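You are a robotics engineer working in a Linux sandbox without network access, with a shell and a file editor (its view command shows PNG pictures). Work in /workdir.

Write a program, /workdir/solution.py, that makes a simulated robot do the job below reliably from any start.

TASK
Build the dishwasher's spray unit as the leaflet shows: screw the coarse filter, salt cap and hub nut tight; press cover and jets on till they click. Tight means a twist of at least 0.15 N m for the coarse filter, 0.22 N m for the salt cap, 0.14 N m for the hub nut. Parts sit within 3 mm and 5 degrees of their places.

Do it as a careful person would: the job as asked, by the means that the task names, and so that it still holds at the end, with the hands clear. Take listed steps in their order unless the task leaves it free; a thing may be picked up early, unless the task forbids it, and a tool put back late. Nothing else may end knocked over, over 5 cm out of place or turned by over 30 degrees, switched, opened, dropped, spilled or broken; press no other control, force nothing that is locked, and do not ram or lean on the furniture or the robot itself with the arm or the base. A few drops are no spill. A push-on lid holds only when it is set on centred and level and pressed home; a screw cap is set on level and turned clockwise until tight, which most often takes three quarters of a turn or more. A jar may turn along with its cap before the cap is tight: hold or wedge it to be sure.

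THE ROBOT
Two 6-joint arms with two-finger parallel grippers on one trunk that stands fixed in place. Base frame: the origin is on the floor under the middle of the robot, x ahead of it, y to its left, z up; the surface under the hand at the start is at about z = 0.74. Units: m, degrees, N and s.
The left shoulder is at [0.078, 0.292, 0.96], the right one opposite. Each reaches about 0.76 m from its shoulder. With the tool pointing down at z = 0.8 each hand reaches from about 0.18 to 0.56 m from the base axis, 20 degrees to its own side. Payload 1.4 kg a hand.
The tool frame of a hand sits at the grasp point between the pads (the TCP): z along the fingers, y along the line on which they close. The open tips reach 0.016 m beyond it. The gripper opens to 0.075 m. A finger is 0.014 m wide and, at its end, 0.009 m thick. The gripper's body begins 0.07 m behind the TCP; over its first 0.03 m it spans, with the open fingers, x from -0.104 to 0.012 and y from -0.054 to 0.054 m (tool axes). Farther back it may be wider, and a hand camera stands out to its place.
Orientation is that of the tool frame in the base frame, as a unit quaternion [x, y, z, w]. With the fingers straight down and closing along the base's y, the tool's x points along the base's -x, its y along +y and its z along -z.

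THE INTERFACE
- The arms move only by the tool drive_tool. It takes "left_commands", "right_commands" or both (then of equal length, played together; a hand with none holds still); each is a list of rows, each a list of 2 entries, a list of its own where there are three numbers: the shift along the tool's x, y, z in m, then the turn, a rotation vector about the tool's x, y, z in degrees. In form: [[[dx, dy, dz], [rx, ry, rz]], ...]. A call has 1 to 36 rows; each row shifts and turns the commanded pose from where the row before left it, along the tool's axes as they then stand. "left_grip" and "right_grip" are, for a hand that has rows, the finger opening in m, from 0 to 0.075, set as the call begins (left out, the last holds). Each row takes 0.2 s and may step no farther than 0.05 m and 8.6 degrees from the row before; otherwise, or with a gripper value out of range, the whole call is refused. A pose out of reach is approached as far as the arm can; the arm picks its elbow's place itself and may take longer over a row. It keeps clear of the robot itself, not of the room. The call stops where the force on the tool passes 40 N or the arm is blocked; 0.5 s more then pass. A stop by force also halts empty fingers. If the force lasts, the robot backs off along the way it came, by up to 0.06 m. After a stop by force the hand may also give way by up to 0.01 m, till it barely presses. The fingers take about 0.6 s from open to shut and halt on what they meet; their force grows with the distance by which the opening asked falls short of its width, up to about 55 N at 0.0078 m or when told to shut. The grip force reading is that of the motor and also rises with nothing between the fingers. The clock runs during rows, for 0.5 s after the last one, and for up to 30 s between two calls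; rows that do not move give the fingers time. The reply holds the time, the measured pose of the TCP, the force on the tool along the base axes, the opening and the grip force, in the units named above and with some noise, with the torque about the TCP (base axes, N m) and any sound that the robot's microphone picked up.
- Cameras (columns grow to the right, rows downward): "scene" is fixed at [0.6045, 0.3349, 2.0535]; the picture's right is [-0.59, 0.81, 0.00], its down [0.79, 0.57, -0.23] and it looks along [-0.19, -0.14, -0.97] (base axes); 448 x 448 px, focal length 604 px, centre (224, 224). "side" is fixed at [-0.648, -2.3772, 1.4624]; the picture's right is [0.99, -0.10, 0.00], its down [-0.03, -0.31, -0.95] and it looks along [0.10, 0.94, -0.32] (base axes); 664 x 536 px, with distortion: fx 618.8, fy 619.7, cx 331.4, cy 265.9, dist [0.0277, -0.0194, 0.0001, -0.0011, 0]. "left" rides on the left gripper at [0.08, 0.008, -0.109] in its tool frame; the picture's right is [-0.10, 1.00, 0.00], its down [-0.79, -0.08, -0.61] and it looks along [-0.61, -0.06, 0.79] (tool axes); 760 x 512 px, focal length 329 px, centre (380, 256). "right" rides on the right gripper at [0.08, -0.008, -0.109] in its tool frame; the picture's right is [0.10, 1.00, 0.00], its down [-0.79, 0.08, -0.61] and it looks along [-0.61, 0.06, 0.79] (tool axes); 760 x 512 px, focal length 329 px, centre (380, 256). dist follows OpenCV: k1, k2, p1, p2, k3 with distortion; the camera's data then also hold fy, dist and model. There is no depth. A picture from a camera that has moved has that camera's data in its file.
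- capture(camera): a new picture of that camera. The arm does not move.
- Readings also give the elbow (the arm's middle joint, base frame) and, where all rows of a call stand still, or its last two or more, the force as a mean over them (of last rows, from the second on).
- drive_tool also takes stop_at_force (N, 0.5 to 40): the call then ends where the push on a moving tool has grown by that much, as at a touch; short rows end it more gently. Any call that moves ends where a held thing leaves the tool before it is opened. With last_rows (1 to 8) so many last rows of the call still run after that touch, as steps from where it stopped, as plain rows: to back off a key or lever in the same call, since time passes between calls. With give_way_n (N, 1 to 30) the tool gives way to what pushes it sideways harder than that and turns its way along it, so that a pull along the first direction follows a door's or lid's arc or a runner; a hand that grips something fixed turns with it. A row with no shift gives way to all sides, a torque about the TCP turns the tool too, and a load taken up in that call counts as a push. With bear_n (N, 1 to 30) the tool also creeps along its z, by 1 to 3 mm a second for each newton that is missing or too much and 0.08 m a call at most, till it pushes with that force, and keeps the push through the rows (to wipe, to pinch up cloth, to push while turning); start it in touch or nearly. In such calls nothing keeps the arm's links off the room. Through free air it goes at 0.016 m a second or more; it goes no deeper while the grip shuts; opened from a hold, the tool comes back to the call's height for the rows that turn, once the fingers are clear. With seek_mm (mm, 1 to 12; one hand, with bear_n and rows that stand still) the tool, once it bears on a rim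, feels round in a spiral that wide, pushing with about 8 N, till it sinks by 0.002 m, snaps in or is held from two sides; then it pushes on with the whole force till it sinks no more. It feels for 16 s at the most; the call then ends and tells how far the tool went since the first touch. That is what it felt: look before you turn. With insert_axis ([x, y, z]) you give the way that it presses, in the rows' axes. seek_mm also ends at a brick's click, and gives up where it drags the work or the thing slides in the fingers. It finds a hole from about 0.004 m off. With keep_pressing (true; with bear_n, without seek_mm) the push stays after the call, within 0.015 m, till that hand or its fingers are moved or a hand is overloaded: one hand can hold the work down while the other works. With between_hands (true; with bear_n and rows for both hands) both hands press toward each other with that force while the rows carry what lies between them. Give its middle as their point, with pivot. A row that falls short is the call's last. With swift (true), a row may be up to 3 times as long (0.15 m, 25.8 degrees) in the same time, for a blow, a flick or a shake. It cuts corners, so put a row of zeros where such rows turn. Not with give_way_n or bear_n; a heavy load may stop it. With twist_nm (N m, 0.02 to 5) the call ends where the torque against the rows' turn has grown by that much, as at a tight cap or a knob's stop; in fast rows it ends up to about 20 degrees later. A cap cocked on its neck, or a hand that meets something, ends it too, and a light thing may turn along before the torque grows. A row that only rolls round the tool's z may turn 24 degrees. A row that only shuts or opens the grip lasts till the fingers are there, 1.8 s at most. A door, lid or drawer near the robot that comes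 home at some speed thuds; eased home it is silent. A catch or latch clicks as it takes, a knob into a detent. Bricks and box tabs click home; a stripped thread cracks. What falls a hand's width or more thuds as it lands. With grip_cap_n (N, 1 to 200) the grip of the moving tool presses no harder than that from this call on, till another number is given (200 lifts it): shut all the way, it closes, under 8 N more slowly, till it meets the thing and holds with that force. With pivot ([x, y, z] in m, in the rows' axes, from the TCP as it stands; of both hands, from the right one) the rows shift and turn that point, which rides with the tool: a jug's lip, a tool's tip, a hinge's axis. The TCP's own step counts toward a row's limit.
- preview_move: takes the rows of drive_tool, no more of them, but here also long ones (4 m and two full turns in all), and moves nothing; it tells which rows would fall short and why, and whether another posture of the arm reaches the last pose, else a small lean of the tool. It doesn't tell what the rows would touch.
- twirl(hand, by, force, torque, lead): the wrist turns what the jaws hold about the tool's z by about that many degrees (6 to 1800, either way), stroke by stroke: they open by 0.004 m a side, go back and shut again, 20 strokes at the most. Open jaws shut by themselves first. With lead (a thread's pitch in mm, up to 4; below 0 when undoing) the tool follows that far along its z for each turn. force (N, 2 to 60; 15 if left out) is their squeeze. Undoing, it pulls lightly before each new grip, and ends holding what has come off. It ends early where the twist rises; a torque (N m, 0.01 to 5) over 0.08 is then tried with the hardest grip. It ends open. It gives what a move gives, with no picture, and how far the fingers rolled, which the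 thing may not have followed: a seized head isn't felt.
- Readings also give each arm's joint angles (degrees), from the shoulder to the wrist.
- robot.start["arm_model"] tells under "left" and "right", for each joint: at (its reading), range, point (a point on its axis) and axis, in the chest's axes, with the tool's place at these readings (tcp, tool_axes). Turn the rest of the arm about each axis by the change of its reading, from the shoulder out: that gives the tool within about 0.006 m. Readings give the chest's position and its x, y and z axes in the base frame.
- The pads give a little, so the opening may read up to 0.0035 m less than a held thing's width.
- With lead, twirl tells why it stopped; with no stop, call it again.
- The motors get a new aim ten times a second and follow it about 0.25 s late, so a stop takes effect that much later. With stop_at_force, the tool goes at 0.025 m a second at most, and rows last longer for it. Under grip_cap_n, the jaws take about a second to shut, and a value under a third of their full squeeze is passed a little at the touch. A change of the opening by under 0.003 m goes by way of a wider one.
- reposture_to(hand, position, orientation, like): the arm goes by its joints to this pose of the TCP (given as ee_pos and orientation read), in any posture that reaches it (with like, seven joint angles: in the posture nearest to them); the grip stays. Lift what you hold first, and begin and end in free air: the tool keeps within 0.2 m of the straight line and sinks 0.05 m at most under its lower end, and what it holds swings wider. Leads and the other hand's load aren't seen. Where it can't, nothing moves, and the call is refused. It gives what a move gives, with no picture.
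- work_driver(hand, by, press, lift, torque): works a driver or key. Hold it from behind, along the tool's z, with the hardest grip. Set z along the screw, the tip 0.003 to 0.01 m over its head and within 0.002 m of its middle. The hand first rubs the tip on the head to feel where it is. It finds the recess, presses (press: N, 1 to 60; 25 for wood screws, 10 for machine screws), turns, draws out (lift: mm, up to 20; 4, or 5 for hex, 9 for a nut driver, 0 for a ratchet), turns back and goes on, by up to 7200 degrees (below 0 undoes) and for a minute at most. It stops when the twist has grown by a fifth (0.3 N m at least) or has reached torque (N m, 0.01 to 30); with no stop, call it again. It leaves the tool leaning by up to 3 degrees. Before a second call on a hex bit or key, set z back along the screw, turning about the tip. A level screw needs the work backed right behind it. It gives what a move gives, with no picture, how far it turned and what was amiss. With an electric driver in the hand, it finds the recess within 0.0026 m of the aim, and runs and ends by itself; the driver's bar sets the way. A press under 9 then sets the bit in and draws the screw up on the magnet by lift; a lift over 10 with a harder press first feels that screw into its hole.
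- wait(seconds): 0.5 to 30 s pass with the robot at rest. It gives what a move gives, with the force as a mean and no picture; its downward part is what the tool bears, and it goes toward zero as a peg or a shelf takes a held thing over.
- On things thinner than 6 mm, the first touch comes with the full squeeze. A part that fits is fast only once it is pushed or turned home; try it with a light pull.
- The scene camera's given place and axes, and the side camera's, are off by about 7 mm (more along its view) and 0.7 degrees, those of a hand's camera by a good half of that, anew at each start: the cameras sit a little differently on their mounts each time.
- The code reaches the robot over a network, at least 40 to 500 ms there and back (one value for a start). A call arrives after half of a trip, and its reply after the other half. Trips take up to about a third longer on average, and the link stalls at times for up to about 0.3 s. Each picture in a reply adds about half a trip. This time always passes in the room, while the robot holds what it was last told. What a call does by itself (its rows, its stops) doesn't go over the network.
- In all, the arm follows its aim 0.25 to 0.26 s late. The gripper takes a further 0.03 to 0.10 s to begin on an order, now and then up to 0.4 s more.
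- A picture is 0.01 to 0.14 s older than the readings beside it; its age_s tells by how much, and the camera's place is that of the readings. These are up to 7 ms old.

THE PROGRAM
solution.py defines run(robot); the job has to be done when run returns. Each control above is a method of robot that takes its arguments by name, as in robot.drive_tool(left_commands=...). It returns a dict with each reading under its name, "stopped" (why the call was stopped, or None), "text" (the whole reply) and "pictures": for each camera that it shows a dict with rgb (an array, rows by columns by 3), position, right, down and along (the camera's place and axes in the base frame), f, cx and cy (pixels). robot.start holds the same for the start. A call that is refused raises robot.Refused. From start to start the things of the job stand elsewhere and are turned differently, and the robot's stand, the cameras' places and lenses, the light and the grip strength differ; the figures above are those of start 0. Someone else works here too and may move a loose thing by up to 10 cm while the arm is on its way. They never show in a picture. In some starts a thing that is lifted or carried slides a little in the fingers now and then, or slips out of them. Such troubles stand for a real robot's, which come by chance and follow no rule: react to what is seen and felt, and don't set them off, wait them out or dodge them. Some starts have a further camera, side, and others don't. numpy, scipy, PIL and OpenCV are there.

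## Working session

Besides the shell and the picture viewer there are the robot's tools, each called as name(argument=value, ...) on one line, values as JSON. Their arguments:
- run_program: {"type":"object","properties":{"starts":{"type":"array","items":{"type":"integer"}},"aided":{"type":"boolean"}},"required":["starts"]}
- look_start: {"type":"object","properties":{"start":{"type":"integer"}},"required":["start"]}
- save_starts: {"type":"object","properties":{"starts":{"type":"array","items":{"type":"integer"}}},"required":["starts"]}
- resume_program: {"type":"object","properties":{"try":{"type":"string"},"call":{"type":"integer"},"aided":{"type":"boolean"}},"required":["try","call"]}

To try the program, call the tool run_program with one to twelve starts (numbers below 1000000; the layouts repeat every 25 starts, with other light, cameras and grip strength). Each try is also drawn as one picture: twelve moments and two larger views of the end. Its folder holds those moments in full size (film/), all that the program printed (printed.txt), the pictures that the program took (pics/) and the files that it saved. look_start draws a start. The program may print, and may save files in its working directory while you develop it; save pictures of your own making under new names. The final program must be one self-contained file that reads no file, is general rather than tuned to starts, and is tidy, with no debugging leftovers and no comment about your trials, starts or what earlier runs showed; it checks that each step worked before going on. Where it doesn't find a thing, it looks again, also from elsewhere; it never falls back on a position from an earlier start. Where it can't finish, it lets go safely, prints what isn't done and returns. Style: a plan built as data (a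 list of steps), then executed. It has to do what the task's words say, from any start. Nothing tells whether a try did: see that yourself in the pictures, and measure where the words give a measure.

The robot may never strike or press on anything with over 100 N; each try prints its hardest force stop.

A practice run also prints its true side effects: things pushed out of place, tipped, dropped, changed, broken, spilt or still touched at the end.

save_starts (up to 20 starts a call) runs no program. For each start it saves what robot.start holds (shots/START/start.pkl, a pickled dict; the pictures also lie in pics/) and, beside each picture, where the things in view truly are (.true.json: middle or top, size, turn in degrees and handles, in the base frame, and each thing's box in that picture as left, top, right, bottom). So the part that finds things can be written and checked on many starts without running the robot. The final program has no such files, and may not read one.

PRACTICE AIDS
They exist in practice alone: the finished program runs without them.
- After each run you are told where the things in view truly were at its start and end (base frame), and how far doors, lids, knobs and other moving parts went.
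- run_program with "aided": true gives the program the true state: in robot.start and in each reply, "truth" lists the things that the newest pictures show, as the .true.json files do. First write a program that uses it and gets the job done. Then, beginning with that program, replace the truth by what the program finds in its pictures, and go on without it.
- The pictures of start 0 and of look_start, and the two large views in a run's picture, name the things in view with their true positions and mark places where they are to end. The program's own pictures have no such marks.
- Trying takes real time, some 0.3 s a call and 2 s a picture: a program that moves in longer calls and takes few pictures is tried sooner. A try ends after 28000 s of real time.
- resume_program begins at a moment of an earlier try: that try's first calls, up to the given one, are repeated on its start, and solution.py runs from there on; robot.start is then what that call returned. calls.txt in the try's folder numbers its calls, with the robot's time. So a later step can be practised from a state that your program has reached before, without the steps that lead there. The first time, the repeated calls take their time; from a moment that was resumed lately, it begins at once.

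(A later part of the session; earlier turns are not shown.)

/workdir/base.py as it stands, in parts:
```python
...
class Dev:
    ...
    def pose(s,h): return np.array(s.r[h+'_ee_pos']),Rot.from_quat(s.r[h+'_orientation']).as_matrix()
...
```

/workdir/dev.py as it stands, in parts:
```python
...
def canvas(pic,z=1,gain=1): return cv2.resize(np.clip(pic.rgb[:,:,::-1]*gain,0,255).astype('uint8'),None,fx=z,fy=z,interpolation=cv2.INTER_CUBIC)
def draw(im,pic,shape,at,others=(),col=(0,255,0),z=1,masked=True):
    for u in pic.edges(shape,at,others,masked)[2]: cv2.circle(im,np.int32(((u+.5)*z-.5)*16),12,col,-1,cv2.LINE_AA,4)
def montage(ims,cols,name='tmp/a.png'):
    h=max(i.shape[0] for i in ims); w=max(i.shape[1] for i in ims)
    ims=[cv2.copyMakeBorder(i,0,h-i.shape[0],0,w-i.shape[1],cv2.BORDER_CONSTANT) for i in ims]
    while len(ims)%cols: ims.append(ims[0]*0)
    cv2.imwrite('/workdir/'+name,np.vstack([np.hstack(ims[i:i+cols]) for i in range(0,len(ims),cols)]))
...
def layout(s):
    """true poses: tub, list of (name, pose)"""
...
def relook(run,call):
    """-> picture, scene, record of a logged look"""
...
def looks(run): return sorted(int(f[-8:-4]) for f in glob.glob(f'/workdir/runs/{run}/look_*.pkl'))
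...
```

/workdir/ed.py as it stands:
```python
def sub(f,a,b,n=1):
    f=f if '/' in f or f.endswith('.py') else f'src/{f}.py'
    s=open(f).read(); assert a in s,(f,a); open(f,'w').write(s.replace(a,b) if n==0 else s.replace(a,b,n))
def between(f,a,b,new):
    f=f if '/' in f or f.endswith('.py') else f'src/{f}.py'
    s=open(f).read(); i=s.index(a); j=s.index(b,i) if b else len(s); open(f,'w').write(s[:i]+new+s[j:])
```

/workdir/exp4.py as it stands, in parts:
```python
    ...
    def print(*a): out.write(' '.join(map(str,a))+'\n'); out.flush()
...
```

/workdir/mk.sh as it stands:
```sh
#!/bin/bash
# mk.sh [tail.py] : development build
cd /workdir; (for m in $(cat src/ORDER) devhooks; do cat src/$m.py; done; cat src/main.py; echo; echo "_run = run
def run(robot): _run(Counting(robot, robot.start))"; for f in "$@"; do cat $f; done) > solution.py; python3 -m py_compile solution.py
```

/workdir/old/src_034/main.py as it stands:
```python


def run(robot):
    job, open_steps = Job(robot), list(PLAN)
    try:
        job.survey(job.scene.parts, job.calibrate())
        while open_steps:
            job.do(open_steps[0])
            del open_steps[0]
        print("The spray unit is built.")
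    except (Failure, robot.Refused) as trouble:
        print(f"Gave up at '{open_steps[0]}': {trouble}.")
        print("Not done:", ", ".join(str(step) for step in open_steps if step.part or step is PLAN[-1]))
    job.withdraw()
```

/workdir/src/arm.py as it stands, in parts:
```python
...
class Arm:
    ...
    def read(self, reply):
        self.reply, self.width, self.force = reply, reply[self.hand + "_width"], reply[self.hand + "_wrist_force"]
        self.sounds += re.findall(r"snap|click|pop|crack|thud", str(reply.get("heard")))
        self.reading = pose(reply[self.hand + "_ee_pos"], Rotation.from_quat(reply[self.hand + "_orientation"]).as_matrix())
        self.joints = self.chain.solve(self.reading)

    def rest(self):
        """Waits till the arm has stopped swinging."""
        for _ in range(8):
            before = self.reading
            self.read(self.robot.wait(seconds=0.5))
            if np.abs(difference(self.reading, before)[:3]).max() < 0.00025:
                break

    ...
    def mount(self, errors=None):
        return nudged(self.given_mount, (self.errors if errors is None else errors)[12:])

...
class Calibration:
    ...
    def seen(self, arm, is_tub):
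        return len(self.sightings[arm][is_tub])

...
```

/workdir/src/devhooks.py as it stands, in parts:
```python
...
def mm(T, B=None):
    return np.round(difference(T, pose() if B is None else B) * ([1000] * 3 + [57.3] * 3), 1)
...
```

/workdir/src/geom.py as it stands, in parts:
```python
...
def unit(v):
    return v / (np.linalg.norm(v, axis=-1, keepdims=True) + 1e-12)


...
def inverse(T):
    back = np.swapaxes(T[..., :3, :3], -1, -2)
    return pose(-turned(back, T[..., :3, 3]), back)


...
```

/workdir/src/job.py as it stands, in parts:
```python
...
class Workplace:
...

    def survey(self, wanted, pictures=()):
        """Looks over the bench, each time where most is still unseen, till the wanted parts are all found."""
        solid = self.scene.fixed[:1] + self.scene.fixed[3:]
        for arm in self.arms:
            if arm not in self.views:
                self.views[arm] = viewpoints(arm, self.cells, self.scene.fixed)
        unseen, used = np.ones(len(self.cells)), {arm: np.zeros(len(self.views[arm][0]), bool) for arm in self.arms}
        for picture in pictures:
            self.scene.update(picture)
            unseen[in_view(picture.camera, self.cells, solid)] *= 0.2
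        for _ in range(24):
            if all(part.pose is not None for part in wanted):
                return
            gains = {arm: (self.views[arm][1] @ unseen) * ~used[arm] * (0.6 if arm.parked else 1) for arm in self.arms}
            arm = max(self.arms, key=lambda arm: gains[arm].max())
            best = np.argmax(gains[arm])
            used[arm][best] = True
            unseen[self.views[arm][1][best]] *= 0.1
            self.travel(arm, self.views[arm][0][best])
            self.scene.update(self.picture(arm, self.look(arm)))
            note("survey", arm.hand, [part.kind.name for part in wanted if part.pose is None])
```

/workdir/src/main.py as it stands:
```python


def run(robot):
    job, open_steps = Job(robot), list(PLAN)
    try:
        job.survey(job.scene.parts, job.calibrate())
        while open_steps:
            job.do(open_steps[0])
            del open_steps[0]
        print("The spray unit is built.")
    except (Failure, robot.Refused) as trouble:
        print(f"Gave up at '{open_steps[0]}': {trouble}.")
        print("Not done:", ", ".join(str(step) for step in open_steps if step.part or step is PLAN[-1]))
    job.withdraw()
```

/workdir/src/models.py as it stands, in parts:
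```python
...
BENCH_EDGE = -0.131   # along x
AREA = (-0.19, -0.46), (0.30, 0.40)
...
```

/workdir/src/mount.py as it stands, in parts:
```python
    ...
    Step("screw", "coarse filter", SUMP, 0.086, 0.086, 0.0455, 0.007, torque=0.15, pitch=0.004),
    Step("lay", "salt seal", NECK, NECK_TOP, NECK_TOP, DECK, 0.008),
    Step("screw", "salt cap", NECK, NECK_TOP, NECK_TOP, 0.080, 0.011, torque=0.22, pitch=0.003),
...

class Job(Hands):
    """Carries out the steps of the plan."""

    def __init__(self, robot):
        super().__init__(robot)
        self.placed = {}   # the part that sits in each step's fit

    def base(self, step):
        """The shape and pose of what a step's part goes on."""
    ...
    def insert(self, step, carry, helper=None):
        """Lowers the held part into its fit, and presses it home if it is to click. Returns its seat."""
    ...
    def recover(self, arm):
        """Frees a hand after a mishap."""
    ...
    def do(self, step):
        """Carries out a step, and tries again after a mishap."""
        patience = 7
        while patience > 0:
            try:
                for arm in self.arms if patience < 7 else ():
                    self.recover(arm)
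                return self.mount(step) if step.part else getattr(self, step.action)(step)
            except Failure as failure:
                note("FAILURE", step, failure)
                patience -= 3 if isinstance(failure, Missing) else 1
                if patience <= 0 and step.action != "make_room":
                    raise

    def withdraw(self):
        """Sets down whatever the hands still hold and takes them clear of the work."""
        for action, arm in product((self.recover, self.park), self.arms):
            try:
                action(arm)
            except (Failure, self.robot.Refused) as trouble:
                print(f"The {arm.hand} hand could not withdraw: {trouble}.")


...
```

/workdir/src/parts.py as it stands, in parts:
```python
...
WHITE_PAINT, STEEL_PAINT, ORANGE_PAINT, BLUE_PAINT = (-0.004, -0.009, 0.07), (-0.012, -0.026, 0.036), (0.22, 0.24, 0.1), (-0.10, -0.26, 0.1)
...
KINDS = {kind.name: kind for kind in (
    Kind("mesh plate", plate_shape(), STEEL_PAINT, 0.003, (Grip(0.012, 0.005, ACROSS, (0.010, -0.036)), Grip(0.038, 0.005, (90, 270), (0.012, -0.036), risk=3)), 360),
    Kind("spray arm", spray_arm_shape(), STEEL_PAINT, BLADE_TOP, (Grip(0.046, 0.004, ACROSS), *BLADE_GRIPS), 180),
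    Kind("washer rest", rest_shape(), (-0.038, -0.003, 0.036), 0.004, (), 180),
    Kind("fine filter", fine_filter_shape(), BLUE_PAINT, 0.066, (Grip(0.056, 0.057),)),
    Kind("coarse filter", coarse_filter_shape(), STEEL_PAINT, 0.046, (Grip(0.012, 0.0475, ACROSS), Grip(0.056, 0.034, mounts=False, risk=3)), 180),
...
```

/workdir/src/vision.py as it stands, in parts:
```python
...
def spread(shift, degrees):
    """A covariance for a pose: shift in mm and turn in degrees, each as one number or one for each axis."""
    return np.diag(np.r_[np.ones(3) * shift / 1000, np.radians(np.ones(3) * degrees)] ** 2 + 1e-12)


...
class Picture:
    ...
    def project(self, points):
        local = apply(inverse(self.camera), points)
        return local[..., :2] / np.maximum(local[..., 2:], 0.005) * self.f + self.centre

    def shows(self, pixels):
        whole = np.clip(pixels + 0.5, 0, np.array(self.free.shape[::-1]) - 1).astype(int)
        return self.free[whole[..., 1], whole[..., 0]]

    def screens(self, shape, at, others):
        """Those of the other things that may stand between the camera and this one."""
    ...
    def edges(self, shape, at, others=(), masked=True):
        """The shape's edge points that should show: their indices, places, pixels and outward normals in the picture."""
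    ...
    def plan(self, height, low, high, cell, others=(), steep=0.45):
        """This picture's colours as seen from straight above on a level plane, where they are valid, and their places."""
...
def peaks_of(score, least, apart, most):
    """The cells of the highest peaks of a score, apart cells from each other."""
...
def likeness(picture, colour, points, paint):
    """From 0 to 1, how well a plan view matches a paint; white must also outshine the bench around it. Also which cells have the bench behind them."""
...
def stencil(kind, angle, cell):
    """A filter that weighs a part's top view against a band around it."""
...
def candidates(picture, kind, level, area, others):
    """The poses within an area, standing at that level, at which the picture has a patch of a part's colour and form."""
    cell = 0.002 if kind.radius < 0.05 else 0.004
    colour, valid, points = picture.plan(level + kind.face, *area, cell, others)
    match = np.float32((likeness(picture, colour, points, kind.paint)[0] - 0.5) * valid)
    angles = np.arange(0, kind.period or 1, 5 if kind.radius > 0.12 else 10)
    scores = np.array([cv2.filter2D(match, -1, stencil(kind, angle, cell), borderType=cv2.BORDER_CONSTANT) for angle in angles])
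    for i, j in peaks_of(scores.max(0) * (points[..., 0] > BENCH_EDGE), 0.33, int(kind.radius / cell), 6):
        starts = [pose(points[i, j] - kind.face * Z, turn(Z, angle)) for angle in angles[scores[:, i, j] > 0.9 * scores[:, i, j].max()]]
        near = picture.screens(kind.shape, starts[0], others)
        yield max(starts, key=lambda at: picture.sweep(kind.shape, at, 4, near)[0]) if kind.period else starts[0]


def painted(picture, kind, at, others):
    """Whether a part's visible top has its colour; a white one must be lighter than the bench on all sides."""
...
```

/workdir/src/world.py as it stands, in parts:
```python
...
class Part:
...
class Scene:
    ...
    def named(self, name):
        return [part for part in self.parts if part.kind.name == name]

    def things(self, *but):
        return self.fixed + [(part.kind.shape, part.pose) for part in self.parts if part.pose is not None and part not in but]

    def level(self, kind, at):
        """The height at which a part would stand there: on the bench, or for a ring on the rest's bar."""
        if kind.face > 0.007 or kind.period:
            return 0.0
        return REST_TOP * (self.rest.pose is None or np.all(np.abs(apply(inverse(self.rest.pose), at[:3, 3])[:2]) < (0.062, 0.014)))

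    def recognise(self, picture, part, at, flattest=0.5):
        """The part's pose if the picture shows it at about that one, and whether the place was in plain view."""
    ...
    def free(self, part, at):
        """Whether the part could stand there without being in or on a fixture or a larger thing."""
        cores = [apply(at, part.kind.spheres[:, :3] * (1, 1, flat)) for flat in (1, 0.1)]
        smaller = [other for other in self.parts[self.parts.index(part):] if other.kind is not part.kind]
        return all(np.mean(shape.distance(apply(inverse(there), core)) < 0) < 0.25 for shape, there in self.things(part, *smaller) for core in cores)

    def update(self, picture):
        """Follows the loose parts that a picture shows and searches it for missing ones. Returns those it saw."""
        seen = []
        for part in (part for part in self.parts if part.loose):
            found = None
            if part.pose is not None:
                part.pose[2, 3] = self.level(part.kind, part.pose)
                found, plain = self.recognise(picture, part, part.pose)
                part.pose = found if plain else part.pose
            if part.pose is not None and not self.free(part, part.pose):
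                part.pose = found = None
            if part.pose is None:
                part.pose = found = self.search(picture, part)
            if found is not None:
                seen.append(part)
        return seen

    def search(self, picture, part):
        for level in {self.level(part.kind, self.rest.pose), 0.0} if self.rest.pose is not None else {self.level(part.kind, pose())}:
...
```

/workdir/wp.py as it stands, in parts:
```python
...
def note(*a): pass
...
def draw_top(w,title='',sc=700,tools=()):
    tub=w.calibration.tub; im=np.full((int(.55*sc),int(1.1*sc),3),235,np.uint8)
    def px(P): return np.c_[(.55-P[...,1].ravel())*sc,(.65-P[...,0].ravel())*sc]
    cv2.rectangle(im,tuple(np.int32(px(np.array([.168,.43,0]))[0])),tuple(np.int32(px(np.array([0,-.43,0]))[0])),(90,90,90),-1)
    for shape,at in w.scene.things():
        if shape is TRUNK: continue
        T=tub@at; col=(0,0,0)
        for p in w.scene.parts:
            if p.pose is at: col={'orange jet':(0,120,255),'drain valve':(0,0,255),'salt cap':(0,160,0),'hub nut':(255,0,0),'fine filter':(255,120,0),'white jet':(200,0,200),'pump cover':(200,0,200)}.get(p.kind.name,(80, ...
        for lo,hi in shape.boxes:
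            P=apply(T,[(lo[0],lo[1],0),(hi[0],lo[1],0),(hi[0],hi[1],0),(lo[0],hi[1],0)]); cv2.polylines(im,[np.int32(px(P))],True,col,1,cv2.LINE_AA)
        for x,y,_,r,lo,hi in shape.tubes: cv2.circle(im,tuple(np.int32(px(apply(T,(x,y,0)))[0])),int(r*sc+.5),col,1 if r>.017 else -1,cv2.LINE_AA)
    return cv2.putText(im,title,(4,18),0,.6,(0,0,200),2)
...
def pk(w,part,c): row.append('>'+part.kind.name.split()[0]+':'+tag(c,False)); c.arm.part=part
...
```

```bash
cd /workdir; for r in 101 108 116 120; do echo == $r; grep "survey" runs/036_start$r/notes.txt | cut -c1-100 | awk '{printf "%s ", $1 $4 $5 $6 $7 $8 $9} END {print ""}'; done; cat > an52.py <<'E'
from wp import *
ims=[]
run='036_start120'; tub,parts=layout(20); T=[inverse(tub)@T for n,T in parts if n=='bearing washer'][0]; k=KINDS['bearing washer']; print(mm(T))
for c in looks(run)[2:31]:
    pic,S,d=relook(run,c); u=pic.project(T[:3,3]); part=S.named('bearing washer')[0]; others=S.things(part)
    if not pic.shows(u[None])[0]: continue
    fit=pic.fit(k.shape,T,spread((8,8,0),0),pic.screens(k.shape,T,others),reach=9)
    print(c,'%.2f %d'%(fit.share,fit.count),painted(pic,k,fit.pose,others),S.free(part,fit.pose),'steep %.2f'%unit(pic.camera[:3,3]-T[:3,3])[2],S.rest.pose is None or mm(S.rest.pose),S.level(k,T),S.search(pic,part) is not None,part.pose is not None)
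    if len(ims)<2 and unit(pic.camera[:3,3]-T[:3,3])[2]>.75:
        im=canvas(pic); draw(im,pic,k.shape,fit.pose); ims.append(im)
        if S.rest.pose is not None: draw(im,pic,S.rest.kind.shape,S.rest.pose,col=(0,0,255))
run='036_start101'; k=KINDS['washer rest']; T=pose((.092,-.2385,0)); 
for c in looks(run)[2:14]:
    pic,S,d=relook(run,c)
    if S.rest.pose is not None: T=S.rest.pose
    u=pic.project(T[:3,3]); others=S.things(S.rest)
    if not pic.shows(u[None])[0]: continue
    fit=pic.fit(k.shape,T,spread((8,8,1.5),(0,0,8)),pic.screens(k.shape,T,others),reach=9)
    print(c,'%.2f %d'%(fit.share,fit.count),painted(pic,k,fit.pose,others),S.free(S.rest,fit.pose),'steep %.2f'%unit(pic.camera[:3,3]-T[:3,3])[2],S.rest.pose is None or mm(S.rest.pose),S.recognise(pic,S.rest,T)[0] is not None)
    if len(ims)<4 and unit(pic.camera[:3,3]-T[:3,3])[2]>.75 and c>20: im=canvas(pic); draw(im,pic,k.shape,fit.pose); ims.append(im)
montage(ims,2)
E
python3 an52.py
```

```text
== 101
[28right['sprayarm','orangejet'] [32left['orangejet'] [36left['orangejet'] [39left['orangejet'] [42left[] 
== 108
[26right['sprayarm','whitejet'] [31left['whitejet'] [35left[] 
== 116
[27right['saltcap','saltseal','white [32left['saltcap','saltseal','white [35left['saltcap','saltseal','white [40left['saltcap','saltseal','bearing [43left['saltseal','bearingwasher','white [47left['saltseal','bearingwasher','white [52right['saltseal','whitejet'] [55right['saltseal','whitejet'] [60right['saltseal','whitejet'] [65left['saltseal','whitejet'] [68left['saltseal','whitejet'] [72left['saltseal','whitejet'] [76left['saltseal','whitejet'] [80left['saltseal','whitejet'] [86right['saltseal','bearingwasher','white [89right['saltseal'] [92right['saltseal'] [99left['saltseal'] [103left['saltseal'] [106left['saltseal']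 [110left['saltseal'] [116right['saltseal'] [120right['saltseal'] [124right[] [508right['saltseal'] [513left['saltseal'] [517left['saltseal'] [520left[] 
== 120
[31right['whitejet'] [35left['whitejet'] [39left['whitejet'] [43left['whitejet'] [46left['whitejet'] [50left['orangejet','whitejet'] [53left['orangejet','whitejet'] [57left['orangejet','whitejet'] [61left['orangejet','whitejet'] [65right['orangejet','whitejet'] [68right['orangejet','whitejet'] [72left['orangejet','whitejet'] [76left['orangejet','whitejet'] [80right['orangejet','whitejet'] [84right['whitejet'] [88left['whitejet'] [92left['whitejet'] [95left['whitejet'] [99right['whitejet'] [103right['whitejet'] [106right['whitejet'] [110left['whitejet'] [113left['whitejet'] [116left['whitejet'] [235left['whitejet'] [238left['whitejet'] [241left['whitejet'] [245right['whitejet'] [248right['whitejet'] [251right['whitejet'] [255left[] 
[  29. -303.   14.   -0.   -0. -115.]
12 0.97 93 True True steep 0.60 True 0.014 True False
18 0.75 72 True True steep 0.58 True 0.014 True False
22 0.83 78 True True steep 0.53 True 0.014 True False
31 0.83 62 True True steep 0.86 [  53.5 -270.5    0.     0.     0.    64.6] 0.014 True True
43 0.93 65 True True steep 0.69 [  46.8 -268.7    0.     0.     0.    64.6] 0.014 True True
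57 0.93 67 True True steep 0.75 [  50.6 -267.     0.     0.     0.    64.5] 0.014 True True
80 0.96 67 True True steep 0.90 [  51.2 -268.     0.     0.     0.    64.7] 0.014 True True
99 0.95 74 True True steep 0.97 [  51.2 -268.     0.     0.     0.    64.7] 0.014 True True
106 0.96 69 True True steep 0.66 [  51.2 -268.     0.     0.     0.    64.7] 0.014 True True
8 0.23 12 True True steep 0.74 True False
12 0.09 5 True True steep 0.82 True False
19 0.14 10 False True steep 0.50 True False
28 0.91 60 True True steep 0.82 [ 100.8 -238.8    0.     0.     0.    92.7] True
36 0.84 36 True True steep 0.42 [  92.  -232.8    0.     0.     0.    92.6] False
39 0.97 65 True True steep 0.79 [  92.  -232.8    0.     0.     0.    92.6] True
42 0.61 37 True True steep 0.76 [  91.4 -238.7    0.8    0.    -0.    92.7] False
```

View /workdir/tmp/a.png

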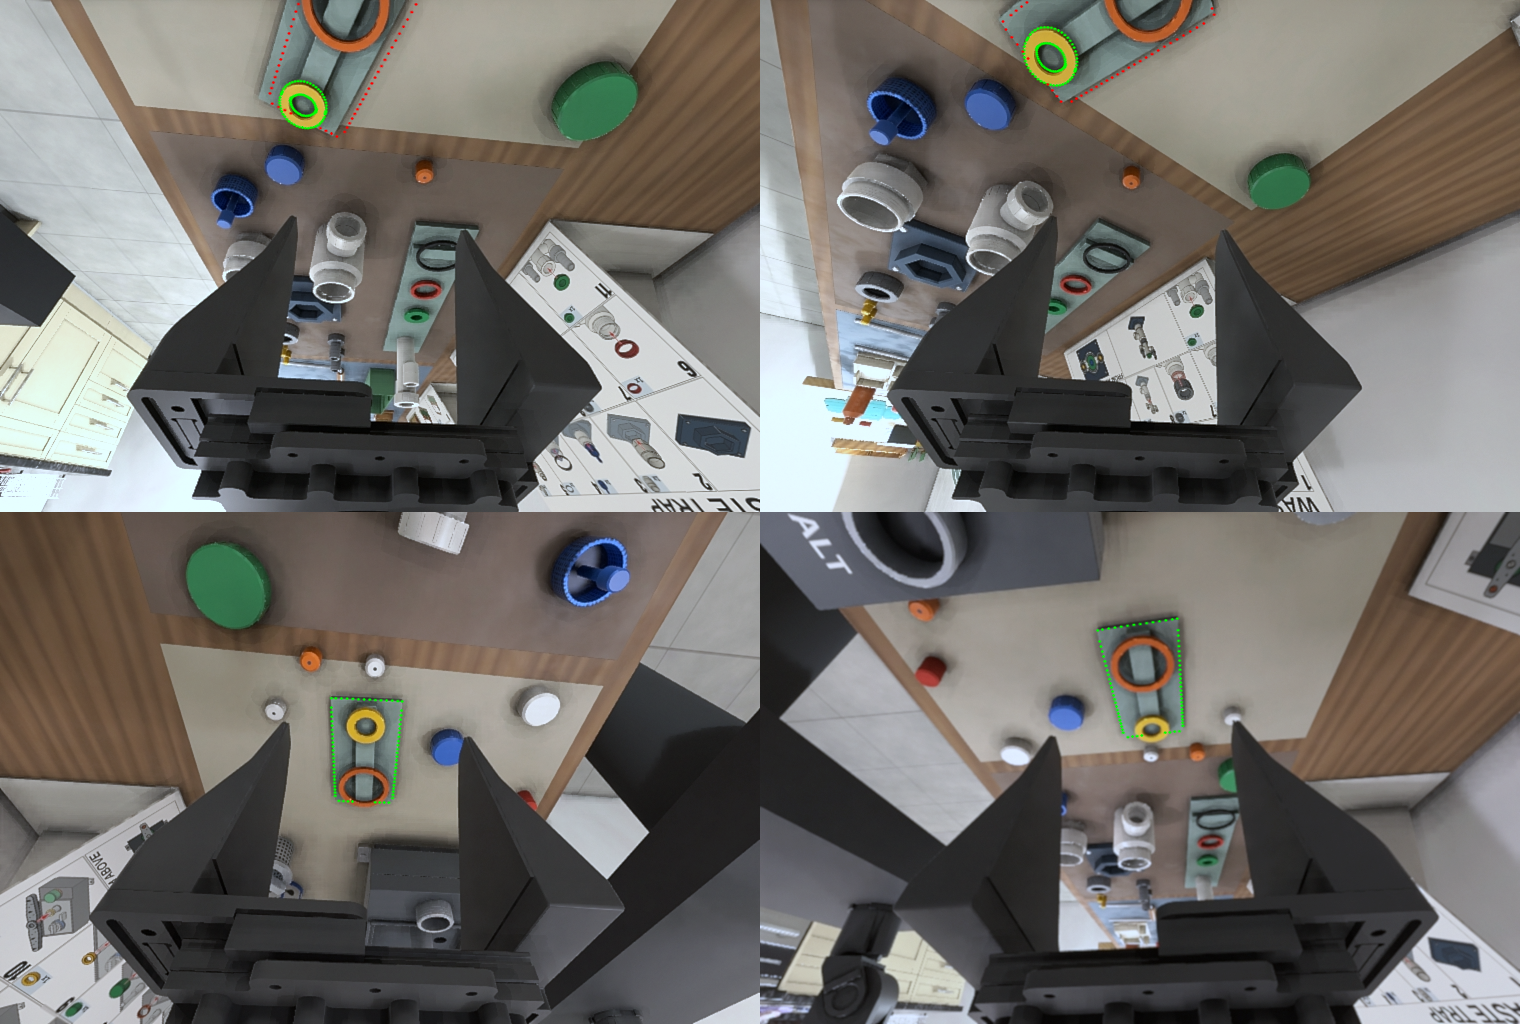

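```bash
cd /workdir; cat > tmp/e.py <<'E'
from ed import *
sub('world','''            if found is not None:
                seen.append(part)
        return seen
''','''            if found is not None:
                found[2, 3] = self.level(part.kind, found)
                seen.append(part)
        return seen
''')
E
PYTHONPATH=. python3 tmp/e.py; cat > an52.py <<'E'
from wp import *
ims=[]
for run,name,n in ('036_start116','salt seal',30),('036_start120','white jet',40):
  s=int(run[-3:])%25; tub,parts=layout(s); k=KINDS[name]; got=0
  for T in [inverse(tub)@T for q,T in parts if q==name]:
    print(run,mm(T))
    if name=='white jet' and abs(T[0,3])>.1: continue
    for c in looks(run)[2:n]:
        pic,S,d=relook(run,c); u=pic.project(T[:3,3]); part=S.named(name)[0]
        for p in S.named(name): p.pose=None
        others=S.things(part)
        if not pic.shows(u[None])[0]: continue
        fit=pic.fit(k.shape,T,spread((8,8,0),0),pic.screens(k.shape,T,others),reach=9)
        cand=[a for a in candidates(pic,k,S.level(k,T),AREA,S.fixed[:1]) if np.linalg.norm((a-T)[:2,3])<.01]
        print(c,'%.2f %d/%d'%(fit.share,fit.count,len(pic.edges(k.shape,T,masked=False)[0])),painted(pic,k,fit.pose,others),S.free(part,fit.pose),'steep %.2f'%unit(pic.camera[:3,3]-T[:3,3])[2],S.rest.pose is None or mm(S.rest.pose),S.level(k,T),len(cand),S.recognise(pic,part,T)[0] is not None)
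        if got<3 and unit(pic.camera[:3,3]-T[:3,3])[2]>.6 and fit.count>5:
            im=canvas(pic,3); draw(im,pic,k.shape,fit.pose,others,z=3); got+=1
            if S.rest.pose is not None: draw(im,pic,S.rest.kind.shape,S.rest.pose,col=(0,0,255),z=3)
            ims.append(cv2.getRectSubPix(im,(500,400),tuple(u*3)))
montage(ims,3)
E
python3 an52.py
```

```text
036_start116 [  31. -187.   14.   -0.   -0.  -97.]
8 0.97 56/100 True True steep 0.65 True 0.014 1 False
11 0.96 53/100 True True steep 0.84 True 0.014 1 False
14 0.97 97/100 True True steep 0.72 True 0.014 1 True
23 0.87 82/100 True True steep 0.73 True 0.014 1 True
27 1.00 100/100 True True steep 0.73 [ 29.6 322.6   0.4  -0.   -0.   87. ] 0.0 0 True
40 0.97 97/100 True True steep 0.78 [ 29.6 322.6   0.   -0.   -0.   87. ] 0.0 0 True
52 1.00 100/100 True True steep 0.98 [ 29.6 322.6   0.   -0.   -0.   87. ] 0.0 1 True
60 1.00 100/100 True True steep 0.88 [ 29.6 322.6   0.   -0.   -0.   87. ] 0.0 1 True
68 0.92 24/99 True True steep 0.62 [ 29.6 322.6   0.   -0.   -0.   87. ] 0.0 0 False
86 0.97 97/100 True True steep 0.68 [ 29.6 322.6   0.   -0.   -0.   87. ] 0.0 0 True
89 1.00 100/100 True True steep 0.79 [ 29.6 322.6   0.   -0.   -0.   87. ] 0.0 0 True
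92 1.00 100/100 True True steep 0.88 [ 29.6 322.6   0.   -0.   -0.   87. ] 0.0 1 True
110 0.00 0/97 False True steep 0.47 [ 29.6 322.6   0.   -0.   -0.   87. ] 0.0 0 False
116 1.00 61/100 True True steep 0.98 [ 29.6 322.6   0.   -0.   -0.   87. ] 0.0 1 True
120 1.00 60/100 True True steep 1.00 [ 29.6 322.6   0.   -0.   -0.   87. ] 0.0 1 True
036_start120 [-126.   91.    0.    0.    0.  -88.]
036_start120 [-88. -37.   0.   0.   0. -35.]
8 0.89 62/70 True True steep 0.86 True 0.0 0 True
12 0.00 0/70 False True steep 0.88 True 0.0 0 False
18 1.00 38/70 True True steep 0.96 True 0.0 0 True
25 0.00 0/70 False True steep 0.75 True 0.0 0 False
46 0.00 0/70 False True steep 0.56 [  50.6 -267.     1.1    0.     0.    64.5] 0.0 0 False
53 0.00 0/70 False True steep 0.91 [  50.6 -267.     0.     0.     0.    64.5] 0.0 0 False
57 0.86 60/70 True True steep 0.87 [  50.6 -267.     0.     0.     0.    64.5] 0.0 0 True
61 0.00 0/70 False True steep 0.64 [  51.2 -268.    -1.4    0.     0.    64.7] 0.0 0 False
68 0.00 0/70 False True steep 0.73 [  51.2 -268.     0.     0.     0.    64.7] 0.0 0 False
76 0.91 64/70 True True steep 0.85 [  51.2 -268.     0.     0.     0.    64.7] 0.0 1 True
84 0.00 0/70 False True steep 0.60 [  51.2 -268.     0.     0.     0.    64.7] 0.0 0 False
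88 0.00 0/70 False True steep 0.62 [  51.2 -268.     0.     0.     0.    64.7] 0.0 0 False
92 0.00 0/70 False True steep 0.84 [  51.2 -268.     0.     0.     0.    64.7] 0.0 0 False
103 0.00 0/70 False True steep 0.68 [  51.2 -268.     0.     0.     0.    64.7] 0.0 0 False
106 0.74 52/70 True True steep 0.95 [  51.2 -268.     0.     0.     0.    64.7] 0.0 0 True
113 0.68 28/70 True True steep 0.63 [  51.5 -267.9    0.     0.     0.    64.7] 0.0 0 False
166 0.91 64/70 True True steep 0.61 [  51.5 -267.9    0.     0.     0.    64.7] 0.0 1 True
175 0.81 57/70 True True steep 0.69 [  51.5 -267.9    0.     0.     0.    64.7] 0.0 0 True
```

View /workdir/tmp/a.png

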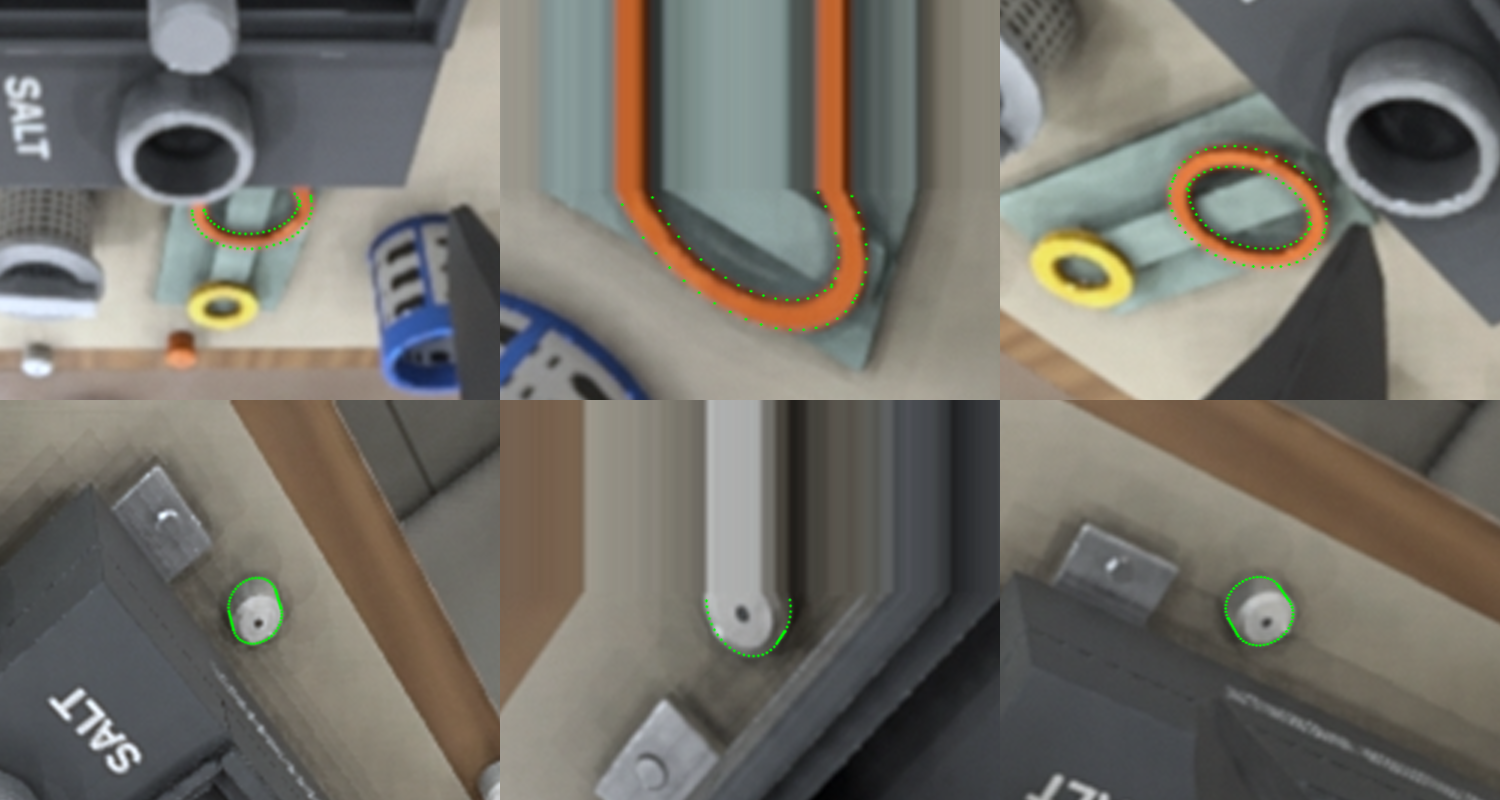

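```bash
cd /workdir; cat > an53.py <<'E'
from wp import *
import re
rows=[]
for run in sorted(glob.glob('runs/036_*')):
  run=os.path.basename(run); s=int(run[-3:])%25; tub,parts=layout(s)
  first=int(re.search(r'\[(\d+) \d+s\] =====',open(f'runs/{run}/notes.txt').read()).group(1))
  out=[]
  for c in [c for c in looks(run) if c<=first][2:12]:
    pic,S,d=relook(run,c)
    for p in S.parts:
        if p.kind.paint is WHITE_PAINT: p.pose=None
    for name in 'white jet','pump cover':
      k=KINDS[name]; sc=None
      for T in [inverse(tub)@T for q,T in parts if q==name]:
        part=S.named(name)[0]; f=S.recognise(pic,part,T)[0]
        if f is None: continue
        if sc is None:
            colour,valid,points=pic.plan(k.face,*AREA,.002,S.fixed[:1]); match=np.float32((likeness(pic,colour,points,k.paint)[0]-.5)*valid)
            sc=cv2.filter2D(match,-1,stencil(k,0,.002),borderType=cv2.BORDER_CONSTANT); pk=peaks_of(sc*(points[...,0]>BENCH_EDGE),.1,int(k.radius/.002),200)
        r=[n for n,(i,j) in enumerate(pk) if np.linalg.norm(points[i,j,:2]-f[:2,3])<.005]
        out.append('%s%s'%(name[0],'%d:%.2f'%(r[0],sc[pk[r[0]]]) if r else '-'))
  print(run,' '.join(out),flush=True)
E
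python3 an53.py
```

```text
036_start100 w0:0.99 w1:0.72 p0:0.94 w0:0.98 w3:0.76 p0:0.93 p0:0.97
036_start101 w0:0.98 p0:0.83 w0:0.82 w1:0.71 p0:0.85 w2:0.79 w3:0.67 p0:0.84 w26:0.48 w0:0.98 p0:0.69
036_start103 w3:0.78 w0:0.88 p0:0.98 w0:0.90 p0:0.99 p0:0.79
036_start104 p0:0.95 w0:0.87 w1:0.75 w6:0.65 p0:0.94 p0:0.98 w0:0.92 p0:0.97
036_start105 w1:0.86 w0:0.94 p0:0.62 w0:0.92 w0:0.84 w0:0.97 p0:0.94 w0:0.90 w0:0.99
036_start106 w1:0.95 w0:0.97 p0:0.97 w0:0.94 w1:0.82 p1:0.48 w0:0.90 p0:0.93 p0:0.92
036_start108 w0:0.98 p0:0.94 w0:0.98 p0:0.94 w0:0.92 w7:0.64 p0:0.98 w0:0.79
036_start110 p1:0.63 w7:0.66 w10:0.64 p0:0.68 w3:0.75 w0:0.79
036_start116 w0:0.97 p0:0.91 p0:0.90 w0:0.98 w31:0.48 p0:0.93 p0:0.65 w5:0.73 w50:0.39 p0:0.97 w9:0.57 p0:0.71 p0:0.93
036_start117 p0:0.54 w0:0.85 p0:0.94 w0:0.83 p0:0.85 p0:0.97 w0:0.86 p0:0.92
036_start120 w13:0.54 w11:0.55 p0:0.98 p0:0.94 w25:0.47 w0:0.89 p0:0.88
036_start122 p0:0.97 w0:0.92 w3:0.76 p3:0.50
```

```bash
cd /workdir; cat > tmp/e.py <<'E'
from ed import *
sub('vision',"0.33, int(kind.radius / cell), 6)","0.33, int(kind.radius / cell), 30 if kind.paint is WHITE_PAINT else 5)")
E
PYTHONPATH=. python3 tmp/e.py; cat > an53.py <<'E'
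# false white finds when the true ones are known elsewhere
from wp import *
import re
for run in sys.argv[1:]:
  run=os.path.basename(run); s=int(run[-3:])%25; tub,parts=layout(s); t=time.process_time()
  first=int(re.search(r'\[(\d+) \d+s\] =====',open(f'runs/{run}/notes.txt').read()).group(1))
  out=[]; n=0
  for c in looks(run)[2:40:2]:
    pic,S,d=relook(run,c)
    if d['held'] is not None: continue
    for name in 'white jet','pump cover':
      k=KINDS[name]; part=Part(k); S.parts.insert(S.parts.index(S.named(name)[0]),part); n+=1
      true=[inverse(tub)@T for q,T in parts if q==name]+[p.pose for p in S.named(name) if p.pose is not None]
      for at in candidates(pic,k,0,AREA,S.fixed[:1]):
        if S.free(part,at):
            f=S.recognise(pic,part,at)[0]
            if f is not None and S.free(part,f) and min(np.linalg.norm((f-T)[:2,3]) for T in true)>.02: out.append('%d %s %s'%(c,name,mm(f)[:2]))
      S.parts.remove(part)
  print(run,n,'%.0fs'%(time.process_time()-t),out,flush=True)
E
(python3 an53.py runs/036_start10* > tmp/v0.txt & python3 an53.py runs/036_start1[12]* >tmp/v1.txt; wait); cat tmp/v0.txt tmp/v1.txt
```

```text
036_start100 24 12s []
036_start101 28 18s []
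036_start103 30 20s []
036_start104 24 17s ['8 white jet [-118.9 -251.3]', '8 white jet [-129.7  -27.9]', '8 pump cover [148.  -38.9]', '21 pump cover [ 18.2 261. ]']
036_start105 26 17s []
036_start106 10 8s ['14 white jet [142.7  -1.9]', '29 pump cover [ 27.1 304.1]']
036_start108 26 20s []
036_start110 36 25s []
036_start116 36 25s ['23 white jet [ 112.3 -231.9]', '23 pump cover [ 52.9 317.7]']
036_start117 22 16s []
036_start120 36 27s []
036_start122 26 17s ['14 white jet [  36.1 -226.5]', '20 white jet [  34.8 -226.6]']
```

```bash
cd /workdir; cat > tmp/e.py <<'E'
from ed import *
between('mount','''        patience = 7
''','    def withdraw','''        patience = PATIENCE
        while patience > 0:
            try:
                for arm in self.arms if patience < PATIENCE else ():
                    self.recover(arm)
                if patience == PATIENCE - 3:
                    self.look_afresh()
                return self.mount(step) if step.part else getattr(self, step.action)(step)
            except Failure as failure:
                note("FAILURE", step, failure)
                patience -= 3 if isinstance(failure, Missing) else 1
                if patience <= 0 and step.action != "make_room":
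                    raise

''')
sub('mount','''class Job(Hands):''','''PATIENCE = 8   # mishaps in one step


class Job(Hands):''')
sub('job','''    def survey(self, wanted''','''    def look_afresh(self):
        """Forgets where the loose parts are and finds them again."""
        parts = [part for part in self.scene.parts if part.loose]
        for part in parts:
            part.pose = None
        self.survey(parts)

    def survey(self, wanted''')
E
PYTHONPATH=. python3 tmp/e.py; ./mk.sh
```

```text
(no output)
```

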